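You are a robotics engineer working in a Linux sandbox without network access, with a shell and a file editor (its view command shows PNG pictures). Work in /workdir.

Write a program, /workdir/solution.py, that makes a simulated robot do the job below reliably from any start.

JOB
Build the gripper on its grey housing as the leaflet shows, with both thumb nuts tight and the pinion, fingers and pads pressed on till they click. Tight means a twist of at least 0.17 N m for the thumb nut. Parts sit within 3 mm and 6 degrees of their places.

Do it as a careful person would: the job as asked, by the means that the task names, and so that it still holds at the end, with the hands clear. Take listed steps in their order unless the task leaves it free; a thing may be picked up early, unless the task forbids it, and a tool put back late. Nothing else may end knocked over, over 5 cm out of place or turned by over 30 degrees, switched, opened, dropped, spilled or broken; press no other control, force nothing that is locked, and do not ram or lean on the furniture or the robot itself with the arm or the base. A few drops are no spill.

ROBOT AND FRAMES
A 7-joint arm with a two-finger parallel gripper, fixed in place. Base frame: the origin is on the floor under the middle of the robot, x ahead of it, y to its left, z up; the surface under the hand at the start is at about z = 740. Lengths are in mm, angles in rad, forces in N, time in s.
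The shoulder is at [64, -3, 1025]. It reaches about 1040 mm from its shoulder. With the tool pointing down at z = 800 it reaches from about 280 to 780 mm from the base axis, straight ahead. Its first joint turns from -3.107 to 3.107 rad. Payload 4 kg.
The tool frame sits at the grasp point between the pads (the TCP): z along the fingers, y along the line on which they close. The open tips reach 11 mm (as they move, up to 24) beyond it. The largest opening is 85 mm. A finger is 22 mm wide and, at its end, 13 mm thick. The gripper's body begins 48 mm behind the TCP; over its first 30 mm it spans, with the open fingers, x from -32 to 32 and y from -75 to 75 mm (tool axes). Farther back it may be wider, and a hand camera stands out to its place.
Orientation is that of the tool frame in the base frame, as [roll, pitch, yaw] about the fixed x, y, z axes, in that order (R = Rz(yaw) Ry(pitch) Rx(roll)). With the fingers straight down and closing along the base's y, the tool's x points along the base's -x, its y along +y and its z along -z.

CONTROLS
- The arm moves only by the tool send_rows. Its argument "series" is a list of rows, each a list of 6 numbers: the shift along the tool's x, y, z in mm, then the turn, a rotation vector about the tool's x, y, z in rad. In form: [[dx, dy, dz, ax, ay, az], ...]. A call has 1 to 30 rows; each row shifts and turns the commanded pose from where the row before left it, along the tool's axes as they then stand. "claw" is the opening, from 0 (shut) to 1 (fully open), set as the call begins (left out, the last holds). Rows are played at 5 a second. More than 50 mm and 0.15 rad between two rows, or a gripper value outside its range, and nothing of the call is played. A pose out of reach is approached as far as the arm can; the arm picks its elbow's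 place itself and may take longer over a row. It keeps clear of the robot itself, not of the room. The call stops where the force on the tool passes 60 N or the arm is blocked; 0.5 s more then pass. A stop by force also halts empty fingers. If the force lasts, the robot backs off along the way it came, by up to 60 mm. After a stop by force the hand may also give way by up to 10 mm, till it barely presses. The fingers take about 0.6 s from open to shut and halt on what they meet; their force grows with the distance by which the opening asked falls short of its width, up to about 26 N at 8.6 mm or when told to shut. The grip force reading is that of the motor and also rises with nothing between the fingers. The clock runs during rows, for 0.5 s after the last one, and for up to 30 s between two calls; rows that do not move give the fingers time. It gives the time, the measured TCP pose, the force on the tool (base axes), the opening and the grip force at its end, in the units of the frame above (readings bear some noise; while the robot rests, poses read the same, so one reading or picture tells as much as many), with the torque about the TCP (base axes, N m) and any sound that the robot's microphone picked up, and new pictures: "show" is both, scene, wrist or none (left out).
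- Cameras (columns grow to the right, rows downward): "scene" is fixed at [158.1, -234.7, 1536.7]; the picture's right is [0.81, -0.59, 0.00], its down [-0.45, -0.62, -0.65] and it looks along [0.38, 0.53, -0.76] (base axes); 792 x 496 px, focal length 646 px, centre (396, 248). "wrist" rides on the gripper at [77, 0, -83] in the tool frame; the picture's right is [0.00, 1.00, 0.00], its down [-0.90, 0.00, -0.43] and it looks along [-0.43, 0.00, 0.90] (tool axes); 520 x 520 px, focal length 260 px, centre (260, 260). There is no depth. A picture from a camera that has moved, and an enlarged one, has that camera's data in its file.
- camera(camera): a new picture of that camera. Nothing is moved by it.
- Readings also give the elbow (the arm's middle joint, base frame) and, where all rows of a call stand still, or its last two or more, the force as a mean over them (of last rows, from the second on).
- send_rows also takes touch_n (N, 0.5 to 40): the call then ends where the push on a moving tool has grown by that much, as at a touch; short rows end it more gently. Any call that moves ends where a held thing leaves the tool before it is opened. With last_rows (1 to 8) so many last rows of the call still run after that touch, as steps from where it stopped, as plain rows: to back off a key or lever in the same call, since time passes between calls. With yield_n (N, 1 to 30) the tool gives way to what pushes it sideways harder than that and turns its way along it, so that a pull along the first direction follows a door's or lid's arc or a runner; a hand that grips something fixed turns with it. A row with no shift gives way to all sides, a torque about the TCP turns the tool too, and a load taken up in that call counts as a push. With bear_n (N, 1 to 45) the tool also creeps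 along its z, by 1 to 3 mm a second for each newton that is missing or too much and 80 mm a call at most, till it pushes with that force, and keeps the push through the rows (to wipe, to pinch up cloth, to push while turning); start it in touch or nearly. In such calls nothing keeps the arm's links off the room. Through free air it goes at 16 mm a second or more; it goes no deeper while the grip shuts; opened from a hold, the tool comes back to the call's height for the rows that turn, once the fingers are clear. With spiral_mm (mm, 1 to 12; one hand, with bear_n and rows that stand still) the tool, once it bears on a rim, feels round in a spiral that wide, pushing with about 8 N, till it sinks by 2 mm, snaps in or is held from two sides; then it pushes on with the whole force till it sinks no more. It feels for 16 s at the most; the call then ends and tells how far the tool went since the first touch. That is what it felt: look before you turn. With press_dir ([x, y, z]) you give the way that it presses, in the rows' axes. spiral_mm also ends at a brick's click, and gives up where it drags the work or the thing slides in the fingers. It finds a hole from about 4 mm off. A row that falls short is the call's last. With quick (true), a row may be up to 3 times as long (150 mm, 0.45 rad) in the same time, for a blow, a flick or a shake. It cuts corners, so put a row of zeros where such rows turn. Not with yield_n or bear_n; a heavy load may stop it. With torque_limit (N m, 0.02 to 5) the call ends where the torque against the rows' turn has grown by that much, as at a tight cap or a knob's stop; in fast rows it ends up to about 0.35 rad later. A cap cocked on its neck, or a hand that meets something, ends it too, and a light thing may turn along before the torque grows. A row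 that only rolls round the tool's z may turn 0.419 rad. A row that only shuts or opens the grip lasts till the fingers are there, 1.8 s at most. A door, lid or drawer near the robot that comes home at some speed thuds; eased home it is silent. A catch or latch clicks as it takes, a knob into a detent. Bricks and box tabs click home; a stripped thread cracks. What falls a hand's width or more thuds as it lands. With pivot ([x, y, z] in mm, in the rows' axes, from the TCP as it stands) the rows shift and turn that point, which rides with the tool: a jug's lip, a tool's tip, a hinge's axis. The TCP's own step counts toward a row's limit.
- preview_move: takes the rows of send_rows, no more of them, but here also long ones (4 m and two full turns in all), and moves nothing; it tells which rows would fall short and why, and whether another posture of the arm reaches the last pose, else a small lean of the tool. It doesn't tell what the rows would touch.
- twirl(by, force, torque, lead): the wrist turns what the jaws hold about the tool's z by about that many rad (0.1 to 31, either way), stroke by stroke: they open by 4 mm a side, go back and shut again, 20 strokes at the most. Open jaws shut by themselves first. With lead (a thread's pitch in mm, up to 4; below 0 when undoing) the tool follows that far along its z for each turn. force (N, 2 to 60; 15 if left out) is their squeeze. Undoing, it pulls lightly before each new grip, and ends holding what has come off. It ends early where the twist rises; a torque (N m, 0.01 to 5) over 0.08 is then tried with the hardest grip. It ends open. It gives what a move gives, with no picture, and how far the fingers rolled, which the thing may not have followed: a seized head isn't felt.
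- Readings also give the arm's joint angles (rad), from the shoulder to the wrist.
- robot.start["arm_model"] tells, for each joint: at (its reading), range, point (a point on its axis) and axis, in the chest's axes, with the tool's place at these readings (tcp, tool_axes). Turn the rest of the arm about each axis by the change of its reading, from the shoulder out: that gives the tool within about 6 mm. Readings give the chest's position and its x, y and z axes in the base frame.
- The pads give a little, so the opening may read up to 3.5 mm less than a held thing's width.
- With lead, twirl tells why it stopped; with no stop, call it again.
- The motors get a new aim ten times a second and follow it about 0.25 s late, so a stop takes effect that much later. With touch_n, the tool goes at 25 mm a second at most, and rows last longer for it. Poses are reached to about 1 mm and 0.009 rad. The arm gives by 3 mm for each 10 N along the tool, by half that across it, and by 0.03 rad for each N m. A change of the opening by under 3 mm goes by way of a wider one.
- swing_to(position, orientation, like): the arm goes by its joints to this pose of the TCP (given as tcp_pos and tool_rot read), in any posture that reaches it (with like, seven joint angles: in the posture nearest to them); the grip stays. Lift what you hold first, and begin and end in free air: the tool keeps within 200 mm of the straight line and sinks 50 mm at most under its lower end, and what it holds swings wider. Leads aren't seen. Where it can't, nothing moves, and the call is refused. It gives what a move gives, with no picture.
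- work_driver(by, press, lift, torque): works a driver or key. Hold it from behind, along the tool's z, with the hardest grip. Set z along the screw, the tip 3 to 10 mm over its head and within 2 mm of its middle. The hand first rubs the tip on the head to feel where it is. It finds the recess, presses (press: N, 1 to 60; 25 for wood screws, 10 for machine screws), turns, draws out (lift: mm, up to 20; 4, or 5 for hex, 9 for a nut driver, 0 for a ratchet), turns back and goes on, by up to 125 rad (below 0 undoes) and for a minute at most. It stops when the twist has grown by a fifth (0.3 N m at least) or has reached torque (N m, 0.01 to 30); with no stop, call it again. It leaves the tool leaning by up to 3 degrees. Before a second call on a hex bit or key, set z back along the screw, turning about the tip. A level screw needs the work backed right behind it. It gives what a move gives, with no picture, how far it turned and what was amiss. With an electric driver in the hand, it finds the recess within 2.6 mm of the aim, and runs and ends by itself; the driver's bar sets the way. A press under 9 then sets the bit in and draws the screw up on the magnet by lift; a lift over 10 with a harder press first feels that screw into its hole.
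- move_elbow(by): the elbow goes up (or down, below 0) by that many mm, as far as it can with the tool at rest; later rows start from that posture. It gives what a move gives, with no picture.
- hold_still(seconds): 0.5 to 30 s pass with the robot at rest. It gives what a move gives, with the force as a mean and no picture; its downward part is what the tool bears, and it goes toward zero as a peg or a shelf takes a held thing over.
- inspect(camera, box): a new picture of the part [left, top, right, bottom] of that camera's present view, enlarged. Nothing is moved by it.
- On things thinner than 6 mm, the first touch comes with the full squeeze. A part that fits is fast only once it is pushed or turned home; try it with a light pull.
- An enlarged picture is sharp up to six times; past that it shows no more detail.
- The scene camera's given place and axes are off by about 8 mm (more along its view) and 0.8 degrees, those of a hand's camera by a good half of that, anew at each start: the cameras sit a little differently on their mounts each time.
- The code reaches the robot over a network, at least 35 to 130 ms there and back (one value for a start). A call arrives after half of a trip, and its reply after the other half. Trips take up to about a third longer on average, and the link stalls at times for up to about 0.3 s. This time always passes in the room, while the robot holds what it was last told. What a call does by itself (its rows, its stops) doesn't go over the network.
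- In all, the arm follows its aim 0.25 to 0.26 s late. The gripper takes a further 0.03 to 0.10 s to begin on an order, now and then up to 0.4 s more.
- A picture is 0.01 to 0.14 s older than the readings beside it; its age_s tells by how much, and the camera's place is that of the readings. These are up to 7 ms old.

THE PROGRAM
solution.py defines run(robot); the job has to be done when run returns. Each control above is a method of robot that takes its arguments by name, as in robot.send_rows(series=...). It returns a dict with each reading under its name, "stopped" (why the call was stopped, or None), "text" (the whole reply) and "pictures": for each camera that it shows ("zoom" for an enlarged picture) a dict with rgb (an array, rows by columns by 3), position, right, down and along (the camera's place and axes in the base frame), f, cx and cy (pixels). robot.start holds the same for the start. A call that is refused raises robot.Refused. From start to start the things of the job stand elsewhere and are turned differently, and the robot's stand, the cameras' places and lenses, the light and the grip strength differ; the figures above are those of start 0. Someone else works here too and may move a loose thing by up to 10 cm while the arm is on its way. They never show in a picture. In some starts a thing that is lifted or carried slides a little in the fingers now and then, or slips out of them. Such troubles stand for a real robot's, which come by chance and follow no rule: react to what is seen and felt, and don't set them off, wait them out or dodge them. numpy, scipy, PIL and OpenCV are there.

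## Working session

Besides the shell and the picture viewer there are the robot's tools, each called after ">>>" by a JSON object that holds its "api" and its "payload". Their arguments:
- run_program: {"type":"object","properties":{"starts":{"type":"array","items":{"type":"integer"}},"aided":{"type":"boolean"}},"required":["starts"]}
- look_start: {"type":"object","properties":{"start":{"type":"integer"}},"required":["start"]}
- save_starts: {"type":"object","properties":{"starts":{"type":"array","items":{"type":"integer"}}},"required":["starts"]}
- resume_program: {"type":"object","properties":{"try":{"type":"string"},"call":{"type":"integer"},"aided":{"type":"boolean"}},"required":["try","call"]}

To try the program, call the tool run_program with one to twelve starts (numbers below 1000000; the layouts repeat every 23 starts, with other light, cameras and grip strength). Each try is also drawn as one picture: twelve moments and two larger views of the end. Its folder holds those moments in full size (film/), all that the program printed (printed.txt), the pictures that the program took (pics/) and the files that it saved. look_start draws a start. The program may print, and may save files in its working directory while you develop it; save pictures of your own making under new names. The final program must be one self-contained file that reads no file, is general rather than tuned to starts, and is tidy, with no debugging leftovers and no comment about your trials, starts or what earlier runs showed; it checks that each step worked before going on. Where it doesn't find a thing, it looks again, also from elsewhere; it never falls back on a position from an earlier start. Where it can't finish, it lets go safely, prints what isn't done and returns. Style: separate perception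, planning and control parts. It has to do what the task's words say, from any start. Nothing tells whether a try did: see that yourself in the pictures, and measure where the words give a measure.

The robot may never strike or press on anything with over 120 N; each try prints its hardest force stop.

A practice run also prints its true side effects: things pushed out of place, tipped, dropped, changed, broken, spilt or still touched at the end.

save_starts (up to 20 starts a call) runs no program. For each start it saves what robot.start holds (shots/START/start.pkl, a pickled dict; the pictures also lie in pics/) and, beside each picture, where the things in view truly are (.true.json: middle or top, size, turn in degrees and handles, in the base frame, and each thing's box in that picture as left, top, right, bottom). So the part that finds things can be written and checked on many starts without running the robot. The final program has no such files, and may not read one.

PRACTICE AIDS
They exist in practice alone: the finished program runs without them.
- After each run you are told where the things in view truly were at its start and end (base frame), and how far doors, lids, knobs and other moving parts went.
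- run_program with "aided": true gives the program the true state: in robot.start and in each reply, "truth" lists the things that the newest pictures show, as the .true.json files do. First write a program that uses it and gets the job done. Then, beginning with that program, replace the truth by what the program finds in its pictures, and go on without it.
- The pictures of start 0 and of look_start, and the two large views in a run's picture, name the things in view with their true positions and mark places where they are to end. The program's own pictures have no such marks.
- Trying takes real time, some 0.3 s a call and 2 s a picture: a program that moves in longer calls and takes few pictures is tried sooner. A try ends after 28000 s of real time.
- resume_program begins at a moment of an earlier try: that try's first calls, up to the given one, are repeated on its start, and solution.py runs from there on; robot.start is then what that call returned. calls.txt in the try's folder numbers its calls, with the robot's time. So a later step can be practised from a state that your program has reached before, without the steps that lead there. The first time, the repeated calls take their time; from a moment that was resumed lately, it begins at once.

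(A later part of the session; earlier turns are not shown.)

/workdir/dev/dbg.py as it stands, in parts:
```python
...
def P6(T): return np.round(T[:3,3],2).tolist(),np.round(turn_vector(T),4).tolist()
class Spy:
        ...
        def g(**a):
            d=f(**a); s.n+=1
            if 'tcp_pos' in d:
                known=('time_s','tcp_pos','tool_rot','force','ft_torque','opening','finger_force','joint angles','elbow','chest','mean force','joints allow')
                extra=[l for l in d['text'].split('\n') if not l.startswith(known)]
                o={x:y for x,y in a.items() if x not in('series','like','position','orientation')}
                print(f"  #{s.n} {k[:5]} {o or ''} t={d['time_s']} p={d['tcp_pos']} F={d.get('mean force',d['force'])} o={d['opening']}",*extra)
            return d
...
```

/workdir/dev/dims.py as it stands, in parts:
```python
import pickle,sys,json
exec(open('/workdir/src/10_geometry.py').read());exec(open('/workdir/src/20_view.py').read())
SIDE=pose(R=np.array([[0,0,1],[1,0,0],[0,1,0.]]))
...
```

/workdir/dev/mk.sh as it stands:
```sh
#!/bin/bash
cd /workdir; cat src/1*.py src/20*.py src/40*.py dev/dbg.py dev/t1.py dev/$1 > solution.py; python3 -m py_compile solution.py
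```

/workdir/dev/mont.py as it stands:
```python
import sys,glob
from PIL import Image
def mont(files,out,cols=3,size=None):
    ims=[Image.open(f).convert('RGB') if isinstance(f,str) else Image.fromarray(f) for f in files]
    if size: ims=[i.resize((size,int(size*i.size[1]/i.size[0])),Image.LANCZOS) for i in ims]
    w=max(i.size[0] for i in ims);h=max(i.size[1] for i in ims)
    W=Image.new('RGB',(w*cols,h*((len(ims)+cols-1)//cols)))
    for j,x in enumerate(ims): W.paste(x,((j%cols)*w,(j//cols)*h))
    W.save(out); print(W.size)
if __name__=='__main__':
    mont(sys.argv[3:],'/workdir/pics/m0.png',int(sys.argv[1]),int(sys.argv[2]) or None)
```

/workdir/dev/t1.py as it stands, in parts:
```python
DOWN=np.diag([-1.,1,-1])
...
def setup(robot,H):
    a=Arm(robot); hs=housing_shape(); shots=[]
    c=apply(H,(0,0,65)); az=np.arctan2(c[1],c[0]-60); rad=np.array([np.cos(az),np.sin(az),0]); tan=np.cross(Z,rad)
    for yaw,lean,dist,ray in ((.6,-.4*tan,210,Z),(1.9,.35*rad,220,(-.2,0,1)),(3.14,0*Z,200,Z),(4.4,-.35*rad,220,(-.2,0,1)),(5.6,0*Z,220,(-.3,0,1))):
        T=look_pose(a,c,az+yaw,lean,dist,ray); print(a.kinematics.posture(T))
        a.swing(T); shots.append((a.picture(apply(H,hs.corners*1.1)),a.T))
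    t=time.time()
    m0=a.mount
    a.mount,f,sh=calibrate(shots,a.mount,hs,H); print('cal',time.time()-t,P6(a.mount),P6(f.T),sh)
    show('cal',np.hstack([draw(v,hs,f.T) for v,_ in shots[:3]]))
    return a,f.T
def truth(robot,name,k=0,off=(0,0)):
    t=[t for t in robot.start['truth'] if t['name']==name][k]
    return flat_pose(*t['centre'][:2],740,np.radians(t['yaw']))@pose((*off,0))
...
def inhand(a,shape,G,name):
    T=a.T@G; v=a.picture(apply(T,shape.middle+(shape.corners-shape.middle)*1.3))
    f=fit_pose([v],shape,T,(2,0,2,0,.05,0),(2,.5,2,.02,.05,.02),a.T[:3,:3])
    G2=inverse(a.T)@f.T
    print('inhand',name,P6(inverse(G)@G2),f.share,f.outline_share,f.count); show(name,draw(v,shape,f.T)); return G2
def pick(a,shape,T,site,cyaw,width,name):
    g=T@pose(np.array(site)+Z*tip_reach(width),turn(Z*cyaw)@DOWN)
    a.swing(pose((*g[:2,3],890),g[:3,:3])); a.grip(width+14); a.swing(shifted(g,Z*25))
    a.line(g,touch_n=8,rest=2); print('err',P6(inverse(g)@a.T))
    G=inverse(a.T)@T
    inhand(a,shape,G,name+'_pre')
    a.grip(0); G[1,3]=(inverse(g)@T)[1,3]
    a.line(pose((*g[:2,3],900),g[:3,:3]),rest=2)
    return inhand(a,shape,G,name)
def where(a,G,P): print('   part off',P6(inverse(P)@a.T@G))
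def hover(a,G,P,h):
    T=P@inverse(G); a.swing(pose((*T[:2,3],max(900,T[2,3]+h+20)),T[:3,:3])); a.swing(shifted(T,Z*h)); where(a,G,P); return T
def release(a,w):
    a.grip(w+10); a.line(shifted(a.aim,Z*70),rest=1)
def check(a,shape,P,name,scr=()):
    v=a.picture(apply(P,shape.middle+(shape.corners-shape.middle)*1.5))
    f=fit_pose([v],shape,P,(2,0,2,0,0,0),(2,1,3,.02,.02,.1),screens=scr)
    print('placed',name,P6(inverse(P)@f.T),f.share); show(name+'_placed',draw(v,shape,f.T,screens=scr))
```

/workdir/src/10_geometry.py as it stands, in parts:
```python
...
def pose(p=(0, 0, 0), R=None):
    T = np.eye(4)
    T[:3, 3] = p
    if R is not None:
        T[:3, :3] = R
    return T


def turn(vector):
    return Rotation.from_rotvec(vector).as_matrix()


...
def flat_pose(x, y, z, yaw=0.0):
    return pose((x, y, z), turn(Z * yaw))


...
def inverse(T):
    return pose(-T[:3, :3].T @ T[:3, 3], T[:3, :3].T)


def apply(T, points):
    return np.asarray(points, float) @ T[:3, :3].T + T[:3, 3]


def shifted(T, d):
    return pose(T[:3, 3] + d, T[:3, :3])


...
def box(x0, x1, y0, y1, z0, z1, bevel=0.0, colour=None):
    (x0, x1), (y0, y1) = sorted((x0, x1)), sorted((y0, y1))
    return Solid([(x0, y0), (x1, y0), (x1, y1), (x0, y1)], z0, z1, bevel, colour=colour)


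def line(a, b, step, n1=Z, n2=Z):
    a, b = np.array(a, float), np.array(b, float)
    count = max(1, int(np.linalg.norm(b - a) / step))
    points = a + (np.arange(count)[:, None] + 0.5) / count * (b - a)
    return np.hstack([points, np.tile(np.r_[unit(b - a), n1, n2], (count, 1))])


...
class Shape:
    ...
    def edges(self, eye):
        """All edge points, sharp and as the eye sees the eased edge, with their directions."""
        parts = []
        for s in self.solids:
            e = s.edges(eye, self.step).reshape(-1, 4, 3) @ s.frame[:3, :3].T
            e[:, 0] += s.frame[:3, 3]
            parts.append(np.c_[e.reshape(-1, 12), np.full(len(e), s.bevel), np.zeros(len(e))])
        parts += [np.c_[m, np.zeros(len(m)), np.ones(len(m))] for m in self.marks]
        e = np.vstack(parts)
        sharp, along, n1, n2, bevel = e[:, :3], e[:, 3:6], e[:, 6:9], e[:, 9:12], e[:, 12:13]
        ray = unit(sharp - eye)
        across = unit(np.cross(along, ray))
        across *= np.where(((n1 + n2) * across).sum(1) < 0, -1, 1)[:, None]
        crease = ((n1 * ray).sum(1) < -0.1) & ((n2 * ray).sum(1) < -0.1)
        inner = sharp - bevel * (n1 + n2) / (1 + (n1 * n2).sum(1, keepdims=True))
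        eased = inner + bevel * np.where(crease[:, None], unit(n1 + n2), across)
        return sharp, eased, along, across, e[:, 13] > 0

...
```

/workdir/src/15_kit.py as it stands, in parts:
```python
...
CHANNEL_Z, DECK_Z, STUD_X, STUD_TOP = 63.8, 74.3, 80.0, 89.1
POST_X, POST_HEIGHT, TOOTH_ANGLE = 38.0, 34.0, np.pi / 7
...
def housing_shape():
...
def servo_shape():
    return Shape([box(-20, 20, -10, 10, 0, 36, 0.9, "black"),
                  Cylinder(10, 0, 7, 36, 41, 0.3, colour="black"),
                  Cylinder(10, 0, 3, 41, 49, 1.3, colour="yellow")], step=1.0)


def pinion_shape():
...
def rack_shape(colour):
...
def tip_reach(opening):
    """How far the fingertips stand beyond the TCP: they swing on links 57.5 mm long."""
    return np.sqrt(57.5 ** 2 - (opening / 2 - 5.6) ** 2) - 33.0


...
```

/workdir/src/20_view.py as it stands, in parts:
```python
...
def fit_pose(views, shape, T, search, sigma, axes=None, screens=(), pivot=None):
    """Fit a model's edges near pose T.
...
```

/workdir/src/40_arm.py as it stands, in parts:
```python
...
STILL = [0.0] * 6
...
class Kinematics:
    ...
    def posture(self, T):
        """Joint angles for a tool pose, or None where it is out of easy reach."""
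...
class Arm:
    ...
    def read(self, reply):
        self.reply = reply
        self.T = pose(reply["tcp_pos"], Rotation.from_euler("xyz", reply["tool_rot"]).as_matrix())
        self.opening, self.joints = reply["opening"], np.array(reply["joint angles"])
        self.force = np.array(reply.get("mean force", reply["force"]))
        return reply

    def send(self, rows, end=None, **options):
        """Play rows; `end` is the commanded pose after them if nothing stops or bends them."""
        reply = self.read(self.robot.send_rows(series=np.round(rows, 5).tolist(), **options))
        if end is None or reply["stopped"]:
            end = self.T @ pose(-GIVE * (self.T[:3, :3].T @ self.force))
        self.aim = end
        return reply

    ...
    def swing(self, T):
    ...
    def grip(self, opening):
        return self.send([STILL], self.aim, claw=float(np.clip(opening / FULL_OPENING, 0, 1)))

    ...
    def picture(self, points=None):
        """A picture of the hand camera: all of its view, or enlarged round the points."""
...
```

View /workdir/pics/m0.png

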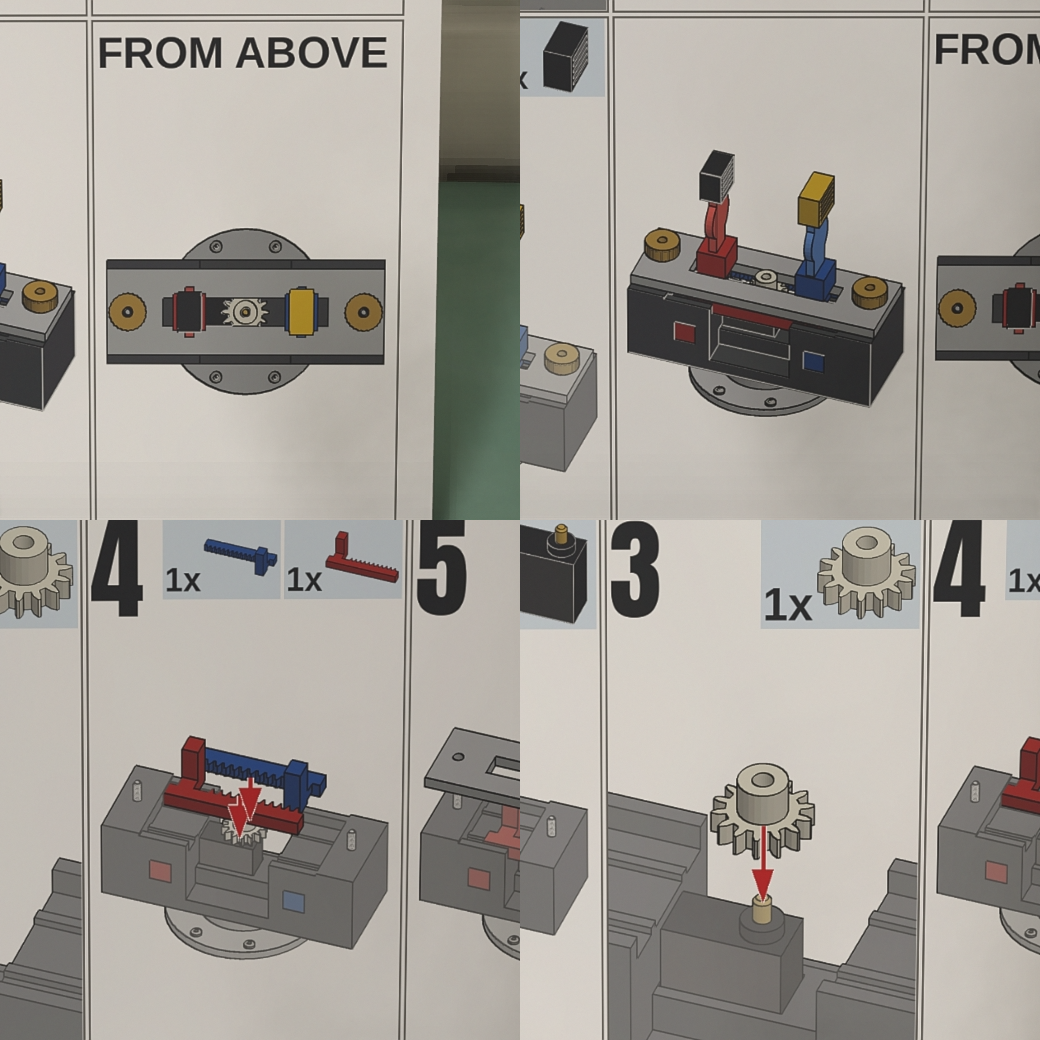

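```bash
cd /workdir; sed -i 's/^def mont(files,out,cols=3,size=None):/def mont(files,out,cols=3,size=None):\n    import os\n    if os.path.exists(out): os.remove(out)/' dev/mont.py; R=$(ls -d runs/* | tail -1); python3 dev/mont.py 2 0 $R/d00[234]*.png $R/pics/017_zoom.png
```

```text
(1040, 1040)
```

View /workdir/pics/m0.png

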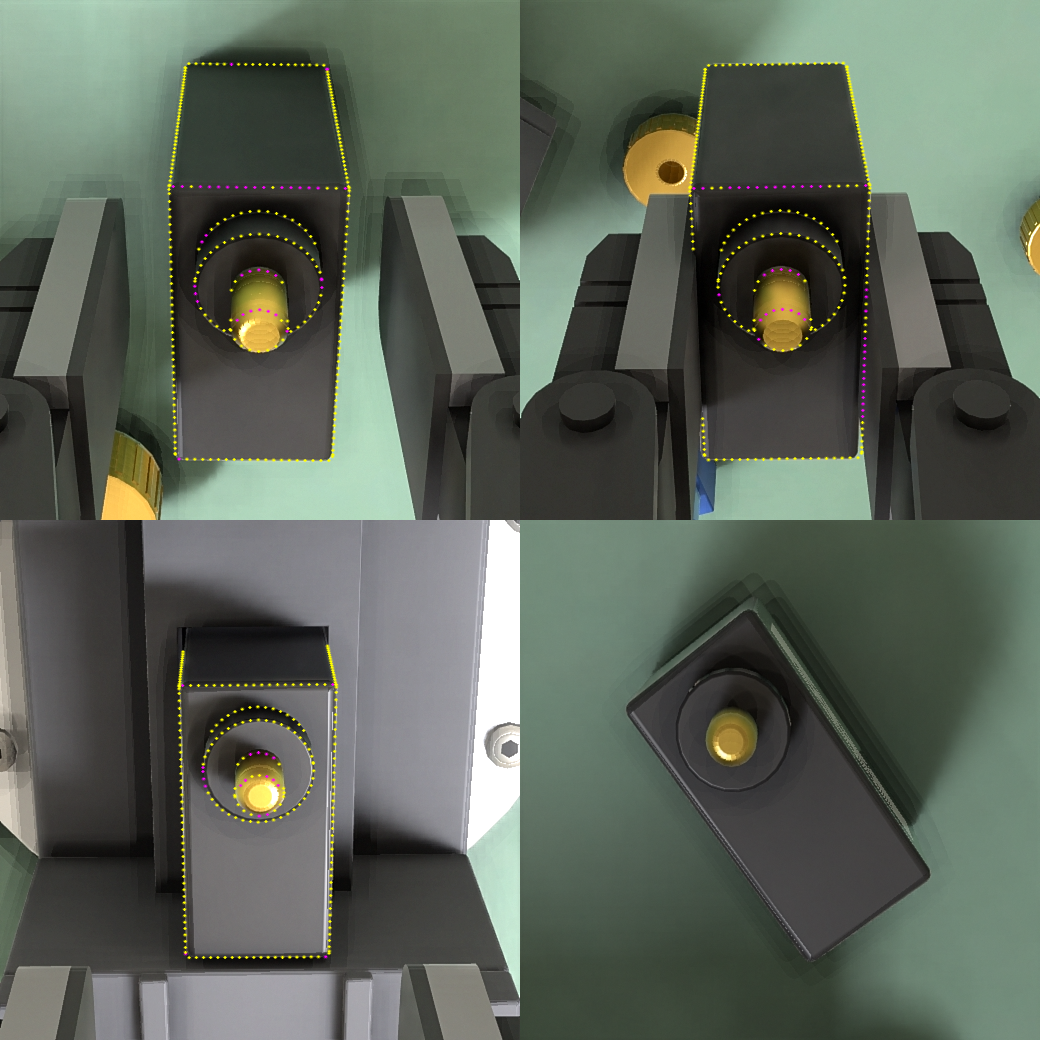

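```bash
cd /workdir; python3 - <<'E'
s=open('src/10_geometry.py').read()
s=s.replace('''            parts.append(np.c_[e.reshape(-1, 12), np.full(len(e), s.bevel), np.zeros(len(e))])''','''            eased = (e[:, 3] @ s.frame[:3, 2] > -0.5) | (s.z[0] <= 0)
            parts.append(np.c_[e.reshape(-1, 12), s.bevel * eased, np.zeros(len(e))])''')
s=s.replace('''        crease = ((n1 * ray).sum(1) < -0.1) & ((n2 * ray).sum(1) < -0.1)
''','''        facing = np.sort([-(n1 * ray).sum(1), -(n2 * ray).sum(1)], axis=0)
        crease = facing[0] > 0.25
        grazed = (facing[0] < -0.5) & (np.abs(facing[1]) < 0.15) & (e[:, 13] == 0)
''')
s=s.replace("return sharp, eased, along, across, e[:, 13] > 0","return sharp[~grazed], eased[~grazed], along[~grazed], across[~grazed], e[~grazed, 13] > 0")
open('src/10_geometry.py','w').write(s)
s=open('src/15_kit.py').read()
s=s.replace('box(-20, 20, -10, 10, 0, 36, 0.9,','box(-19.88, 19.88, -9.88, 9.88, 0, 35.9, 0.8,').replace('7, 36, 41, 0.3','6.95, 35.9, 40.9, 0.3').replace('3, 41, 49, 1.3','2.95, 40.9, 48.9, 1.3')
open('src/15_kit.py','w').write(s)
s=open('dev/t1.py').read()
s=s.replace("((.6,-.4*tan,210,Z),(1.9,.35*rad,220,(-.2,0,1)),(3.14,0*Z,200,Z),(4.4,-.35*rad,220,(-.2,0,1)),(5.6,0*Z,220,(-.3,0,1)))","((.6,-.4*tan,220,Z),(1.5,0*Z,250,(0,.55,1)),(1.9,.4*rad,220,(-.2,0,1)),(3.14,0*Z,250,(0,-.55,1)),(3.14,0*Z,250,(0,.55,1)),(4.4,-.4*rad,220,(-.2,0,1)),(4.8,0*Z,250,(0,-.55,1)))")
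s=s.replace("; print(a.kinematics.posture(T))","")
a=s.index('def pick'); b=s.index('def where')
s=s[:a]+'''def pick(a,shape,T,site,cyaw,width,name,zt=900):
    g0=pose(np.array(site)+Z*tip_reach(width),turn(Z*cyaw)@DOWN); g=T@g0
    if a.kinematics.posture(g) is None: print('UNREACH',name)
    a.swing(pose((*g[:2,3],zt),g[:3,:3])); a.grip(width+14); a.swing(shifted(g,Z*30))
    v=a.picture(apply(T,shape.middle+(shape.corners-shape.middle)*1.3))
    f=fit_pose([v],shape,T,(3,3,0,0,0,.04),(5,5,.01,1e-4,1e-4,.1)); T=f.T; g=T@g0; print(name,P6(T),f.share)
    a.line(g,touch_n=8,rest=2); print('err',P6(inverse(g)@a.T))
    G=inverse(a.T)@T
    a.grip(0); G[1,3]=(inverse(g)@T)[1,3]
    a.line(pose((*g[:2,3],zt),g[:3,:3]),rest=2)
    inhand(a,shape,G,name); return G
'''+s[b:]
s=s.replace("max(900,T[2,3]+h+20)","max(a.T[2,3],T[2,3]+h+20)")
open('dev/t1.py','w').write(s)
E
cat > dev/e2.py <<'E'
def run(robot):
    robot=Spy(robot)
    a,H=setup(robot,flat_pose(574,223,740,-1.56))
    pickle.dump((a.mount,H),open('state.pkl','wb'))
    scr=[(housing_shape().solids,H)]
    s=servo_shape()
    G=pick(a,s,truth(robot,'servo'),(0,0,18),np.pi,20,'servo')
    P=H@pose((-10,0,26)); T=hover(a,G,P,17)
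    a.line(shifted(T,-Z*6),touch_n=6,rest=2); where(a,G,P)
    release(a,20); check(a,s,P,'servo',scr)
    s=pinion_shape()
    G=pick(a,s,truth(robot,'pinion'),(0,0,8.5),8*TOOTH_ANGLE,16,'pinion')
    P=H@flat_pose(0,0,66.9,-7*TOOTH_ANGLE); T=hover(a,G,P,11)
    a.line(shifted(T,-Z*6),touch_n=5,rest=2); where(a,G,P)
    for n in (10,18,26):
        a.send([STILL]*10,bear_n=n); where(a,G,P)
    a.line(a.T,rest=2); where(a,G,P)
    release(a,16); check(a,s,P,'pinion',scr)
    for k,(c,yaw) in enumerate((('red',0),('blue',np.pi))):
        s=rack_shape(c)
        G=pick(a,s,truth(robot,'toothed rack',k,(-38,10.5)),(0,0,14),np.pi/2,12,c)
        P=H@flat_pose(0,0,0,yaw)@pose((-38,0,CHANNEL_Z)); T=hover(a,G,P,14)
        a.line(shifted(T,-Z*6),touch_n=4,rest=2); where(a,G,P)
        a.send([STILL]*8,bear_n=6); where(a,G,P)
        inhand(a,s,G,c+'in')
        a.line(a.T,rest=2)
        release(a,12); check(a,s,P,c,scr)
E
dev/mk.sh e2.py; cat > dev/last.sh <<'E'
#!/bin/bash
R=$(ls -d /workdir/runs/* | tail -1); echo $R; cut -c1-${1:-230} $R/printed.txt | tail -n ${2:-80}
E
chmod +x dev/last.sh
```

```text
(no output)
```

>>> {"api": "run_program", "payload": {"starts": [0], "aided": true}}

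```text
start 0: the program crashed; ended at 65 s after 29 calls; force stops 0; side effects: none; picture: runs/009_start0/film.png
truly, at the start (base frame, mm): servo middle [670.0, 104.0, 764.0], turned 35.0 degrees; slotted cover middle [407.0, 291.0, 744.0], turned -11.0 degrees; toothed rack middle [542.0, 411.0, 757.0], turned 92.0 degrees; toothed rack middle [443.0, 130.0, 757.0], turned -150.0 degrees; pinion middle [655.0, 439.0, 749.0], turned 7.0 degrees; gripper finger middle [417.0, 553.0, 783.0], turned -137.0 degrees; rubber pad middle [479.0, 476.0, 752.0], turned -86.0 degrees; thumb nut middle [655.0, -7.0, 747.0], turned -10.0 degrees; gripper finger middle [518.0, 35.0, 783.0], turned 54.0 degrees; sensor pad middle [575.0, -100.0, 752.0], turned 160.0 degrees; thumb nut middle [610.0, 94.0, 747.0], turned 4.0 degrees
truly, at the end (base frame, mm): servo middle [572.0, 230.0, 790.0], turned -90.0 degrees; slotted cover middle [407.0, 291.0, 744.0], turned -11.0 degrees; toothed rack middle [542.0, 411.0, 757.0], turned 92.0 degrees; toothed rack middle [443.0, 130.0, 757.0], turned -150.0 degrees; pinion middle [655.0, 439.0, 749.0], turned 7.0 degrees; gripper finger middle [417.0, 553.0, 783.0], turned -137.0 degrees; rubber pad middle [479.0, 476.0, 752.0], turned -86.0 degrees; thumb nut middle [655.0, -7.0, 747.0], turned -10.0 degrees; gripper finger middle [518.0, 35.0, 783.0], turned 54.0 degrees; sensor pad middle [575.0, -100.0, 752.0], turned 160.0 degrees; thumb nut middle [610.0, 94.0, 747.0], turned 4.0 degrees; leaflet middle [875.0, 290.0, 873.0], turned -88.0 degrees
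 #17 swing  t=46.2 p=[669.8, 103.8, 811.9] F=[0.7, 0.5, -0.3] o=33.9
servo ([669.84, 104.01, 740.0], [-0.0, -0.0, 0.6193]) 0.9125874125874126
  #19 send_ {'touch_n': 8} t=48.5 p=[668.8, 104.5, 782.9] F=[0.0, 0.3, -0.48] o=33.9
err ([-0.56, -1.01, -0.57], [0.0016, 0.004, 0.0013])
  #20 send_ {'claw': 0.0} t=49.6 p=[668.8, 104.5, 783.2] F=[0.13, 0.16, -0.12] o=20.1
  #21 send_  t=51.3 p=[668.9, 104.7, 900.3] F=[-0.33, 0.22, 0.31] o=20.1
inhand servo ([-0.01, -0.13, 0.01], [-0.0022, 0.0024, -0.0002]) 0.9059233449477352 1.0 287
  #23 swing  t=59.2 p=[571.5, 230.9, 900.0] F=[0.7, 0.7, -0.2] o=20.1
  #24 swing  t=60.5 p=[571.5, 230.3, 825.6] F=[0.6, -0.6, -0.8] o=20.1
   part off ([0.4, -0.14, 15.96], [-0.0, 0.0, 0.0026])
  #25 send_ {'touch_n': 6} t=62.2 p=[571.5, 231.6, 809.0] F=[-0.5, -0.1, 0.3] o=20.1 stopped in row 2: the force on the tool changed by as much as was asked; the commanded pose now lies on the row's line, as far along as the tool got
   part off ([-0.9, -0.06, -0.64], [0.002, 0.0, 0.0026])
  #26 send_ {'claw': 0.35294117647058826} t=63.2 p=[571.5, 231.6, 809.0] F=[0.41, -0.23, 0.46] o=30.0
  #27 send_  t=64.6 p=[571.1, 231.5, 878.1] F=[-0.5, 0.2, -1.0] o=30.0
placed servo ([-0.14, 0.15, 0.66], [0.0022, -0.004, -0.0017]) 0.9451476793248945
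UNREACH pinion
Traceback (most recent call last):
  File "solution.py", line 711, in run
    G=pick(a,s,truth(robot,'pinion'),(0,0,8.5),8*TOOTH_ANGLE,16,'pinion')
  File "solution.py", line 683, in pick
    a.swing(pose((*g[:2,3],zt),g[:3,:3])); a.grip(width+14); a.swing(shifted(g,Z*30))
    ~~~~~~~^^^^^^^^^^^^^^^^^^^^^^^^^^^^^^
  File "solution.py", line 602, in swing
    reply = self.read(self.robot.swing_to(
                      ~~~~~~~~~~~~~~~~~~~^
  File "solution.py", line 644, in g
    d=f(**a); s.n+=1
Refused: it found no way there; nothing moved
```

```bash
cd /workdir; R=$(ls -d runs/* | tail -1); grep -v swing $R/printed.txt | cut -c1-200 | head -48
```

```text
cal 2.5371766090393066 ([75.75, -1.33, -93.36], [-0.3542, -0.3566, 1.5487]) ([571.7, 220.14, 740.75], [-0.0, -0.0, -1.5723]) [np.float64(0.6650082918739635), np.float64(0.7865796831314072), np.float64
  #16 send_ {'claw': 0.4} t=44.7 p=[670.2, 104.0, 900.6] F=[0.08, -0.08, 0.04] o=33.9
servo ([669.84, 104.01, 740.0], [-0.0, -0.0, 0.6193]) 0.9125874125874126
  #19 send_ {'touch_n': 8} t=48.5 p=[668.8, 104.5, 782.9] F=[0.0, 0.3, -0.48] o=33.9
err ([-0.56, -1.01, -0.57], [0.0016, 0.004, 0.0013])
  #20 send_ {'claw': 0.0} t=49.6 p=[668.8, 104.5, 783.2] F=[0.13, 0.16, -0.12] o=20.1
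  #21 send_  t=51.3 p=[668.9, 104.7, 900.3] F=[-0.33, 0.22, 0.31] o=20.1
inhand servo ([-0.01, -0.13, 0.01], [-0.0022, 0.0024, -0.0002]) 0.9059233449477352 1.0 287
   part off ([0.4, -0.14, 15.96], [-0.0, 0.0, 0.0026])
  #25 send_ {'touch_n': 6} t=62.2 p=[571.5, 231.6, 809.0] F=[-0.5, -0.1, 0.3] o=20.1 stopped in row 2: the force on the tool changed by as much as was asked; the commanded pose now lies on the row's l
   part off ([-0.9, -0.06, -0.64], [0.002, 0.0, 0.0026])
  #26 send_ {'claw': 0.35294117647058826} t=63.2 p=[571.5, 231.6, 809.0] F=[0.41, -0.23, 0.46] o=30.0
  #27 send_  t=64.6 p=[571.1, 231.5, 878.1] F=[-0.5, 0.2, -1.0] o=30.0
placed servo ([-0.14, 0.15, 0.66], [0.0022, -0.004, -0.0017]) 0.9451476793248945
UNREACH pinion
Traceback (most recent call last):
  File "solution.py", line 711, in run
    G=pick(a,s,truth(robot,'pinion'),(0,0,8.5),8*TOOTH_ANGLE,16,'pinion')
  File "solution.py", line 683, in pick
        position=T[:3, 3].tolist(), orientation=angles.tolist(),
        ^^^^^^^^^^^^^^^^^^^^^^^^^^^^^^^^^^^^^^^^^^^^^^^^^^^^^^^^
  File "solution.py", line 644, in g
    d=f(**a); s.n+=1
Refused: it found no way there; nothing moved
```

```bash
cd /workdir; cat > dev/lib.py <<'E'
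import glob,json,pickle,sys
for f in sorted(glob.glob('/workdir/src/[1-4]*.py')): exec(compile(open(f).read(),f,'exec'))
exec(open('/workdir/dev/dbg.py').read())
sys.path.insert(0,'/workdir/dev')
from mont import mont
def load(i):
    d=pickle.load(open(f'/workdir/shots/{i}/start.pkl','rb'))
    t={}
    for c in('scene','wrist'):
        for x in json.load(open(f'/workdir/shots/{i}/pics/000_{c}.true.json'))['things']:
            t.setdefault((x['name'],*x['centre']),x)[c]=x.get('box')
    return d,list(t.values())
E
cat > dev/col.py <<'E'
exec(open('/workdir/dev/lib.py').read())
import collections
S=collections.defaultdict(list)
for i in range(23):
    d,t=load(i)
    for c in('scene','wrist'):
        im=d['pictures'][c]['rgb'].astype(np.float32); im=cv2.GaussianBlur(im,(0,0),.7)+6
        L=np.log(im); ch=np.dstack([L[...,0]-L[...,1],L[...,2]-L[...,1],L.mean(2)])
        m=(ch[...,0]+ch[...,1]<-.2)&(ch[...,0]<.1)&(ch[...,1]<-.02)&(ch[...,1]>-.6)&(im[...,1]>60)
        b=np.median(ch[m],0); sd=np.percentile(ch[m]-b,[3,97],axis=0)
        if i%3==0: print(i,c,b.round(2),m.mean().round(2),sd.round(2).tolist())
        for x in t:
            if x.get(c):
                l,u,r,dn=x[c]; p=(ch[max(u,0):dn,max(l,0):r]-b).reshape(-1,3)
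                p=p[np.hypot(p[:,0],p[:,1])>.15]
                if len(p)>20:
                    k=x['name']+('' if x['name'] not in('toothed rack','gripper finger') else ('R' if np.median(p[:,0])>.4 else 'B'))
                    S[k].append(np.median(p,0))
for k,v in S.items(): print(k,len(v),np.percentile(v,[4,50,96],axis=0).T.round(2).tolist())
E
python3 dev/col.py; python3 dev/mont.py 4 390 shots/{1,2,3,6,7,10,11,12,13,16,19,21}/pics/000_wrist.png
```

```text
0 scene [-0.2  -0.14  4.82] 0.48 [[-0.02, -0.06, -0.52], [0.04, 0.02, 0.18]]
0 wrist [-0.19 -0.13  4.92] 0.39 [[-0.02, -0.03, -0.31], [0.05, 0.02, 0.12]]
3 scene [-0.27 -0.1   4.64] 0.37 [[-0.02, -0.04, -0.33], [0.06, 0.02, 0.17]]
3 wrist [-0.28 -0.09  4.67] 0.54 [[-0.02, -0.03, -0.38], [0.03, 0.04, 0.23]]
6 scene [-0.19 -0.15  4.65] 0.37 [[-0.02, -0.05, -0.37], [0.03, 0.02, 0.18]]
6 wrist [-0.21 -0.14  4.92] 0.4 [[-0.02, -0.02, -0.49], [0.07, 0.02, 0.14]]
9 scene [-0.17 -0.18  4.71] 0.38 [[-0.02, -0.05, -0.37], [0.05, 0.02, 0.2]]
9 wrist [-0.19 -0.16  4.69] 0.51 [[-0.02, -0.04, -0.33], [0.03, 0.03, 0.21]]
12 scene [-0.17 -0.19  4.77] 0.28 [[-0.02, -0.05, -0.37], [0.08, 0.02, 0.17]]
12 wrist [-0.17 -0.19  4.98] 0.36 [[-0.02, -0.02, -0.44], [0.07, 0.02, 0.11]]
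15 scene [-0.27 -0.1   4.72] 0.31 [[-0.02, -0.04, -0.36], [0.08, 0.02, 0.16]]
15 wrist [-0.24 -0.14  4.77] 0.34 [[-0.02, -0.02, -0.34], [0.07, 0.02, 0.16]]
18 scene [-0.2  -0.16  4.75] 0.47 [[-0.02, -0.05, -0.38], [0.04, 0.03, 0.28]]
18 wrist [-0.2  -0.13  5.03] 0.4 [[-0.02, -0.05, -0.56], [0.06, 0.02, 0.29]]
21 scene [-0.24 -0.08  4.81] 0.5 [[-0.02, -0.06, -0.49], [0.04, 0.02, 0.24]]
21 wrist [-0.25 -0.09  4.92] 0.39 [[-0.02, -0.04, -0.44], [0.08, 0.02, 0.13]]
servo 42 [[0.17, 0.21, 0.23], [0.01, 0.09, 0.13], [-1.16, -0.88, -0.57]]
slotted cover 43 [[0.2, 0.21, 0.22], [0.07, 0.09, 0.13], [-0.55, 0.05, 0.24]]
toothed rackR 43 [[0.75, 1.05, 1.2], [-0.01, 0.02, 0.05], [-0.56, -0.37, -0.26]]
toothed rackB 42 [[-0.26, -0.22, -0.12], [0.49, 0.6, 0.64], [-0.65, -0.36, -0.19]]
pinion 42 [[0.2, 0.21, 0.22], [0.03, 0.07, 0.09], [-0.19, 0.26, 0.36]]
gripper fingerR 39 [[0.52, 0.81, 0.91], [-0.01, 0.01, 0.03], [-0.38, -0.21, -0.05]]
rubber pad 43 [[0.17, 0.19, 0.21], [0.08, 0.12, 0.14], [-1.28, -0.95, -0.78]]
thumb nut 81 [[0.31, 0.36, 0.4], [-0.61, -0.54, -0.41], [-0.65, -0.33, -0.22]]
gripper fingerB 42 [[-0.16, -0.13, -0.04], [0.33, 0.44, 0.49], [-0.51, -0.14, 0.04]]
sensor pad 44 [[0.32, 0.35, 0.36], [-1.05, -0.92, -0.75], [-0.44, -0.22, -0.04]]
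leaflet 2 [[0.19, 0.2, 0.21], [0.1, 0.1, 0.1], [-0.75, -0.18, 0.4]]
cracked gear 2 [[0.44, 0.45, 0.46], [-0.34, -0.32, -0.29], [-0.33, -0.29, -0.25]]
marker platter 2 [[0.21, 0.21, 0.22], [0.14, 0.15, 0.15], [0.13, 0.19, 0.26]]
idler wheel 1 [[0.21, 0.21, 0.21], [0.14, 0.14, 0.14], [-1.05, -1.05, -1.05]]
scrap tray 2 [[0.8, 0.81, 0.81], [-0.65, -0.63, -0.61], [-0.36, -0.33, -0.3]]
(1560, 1170)
```

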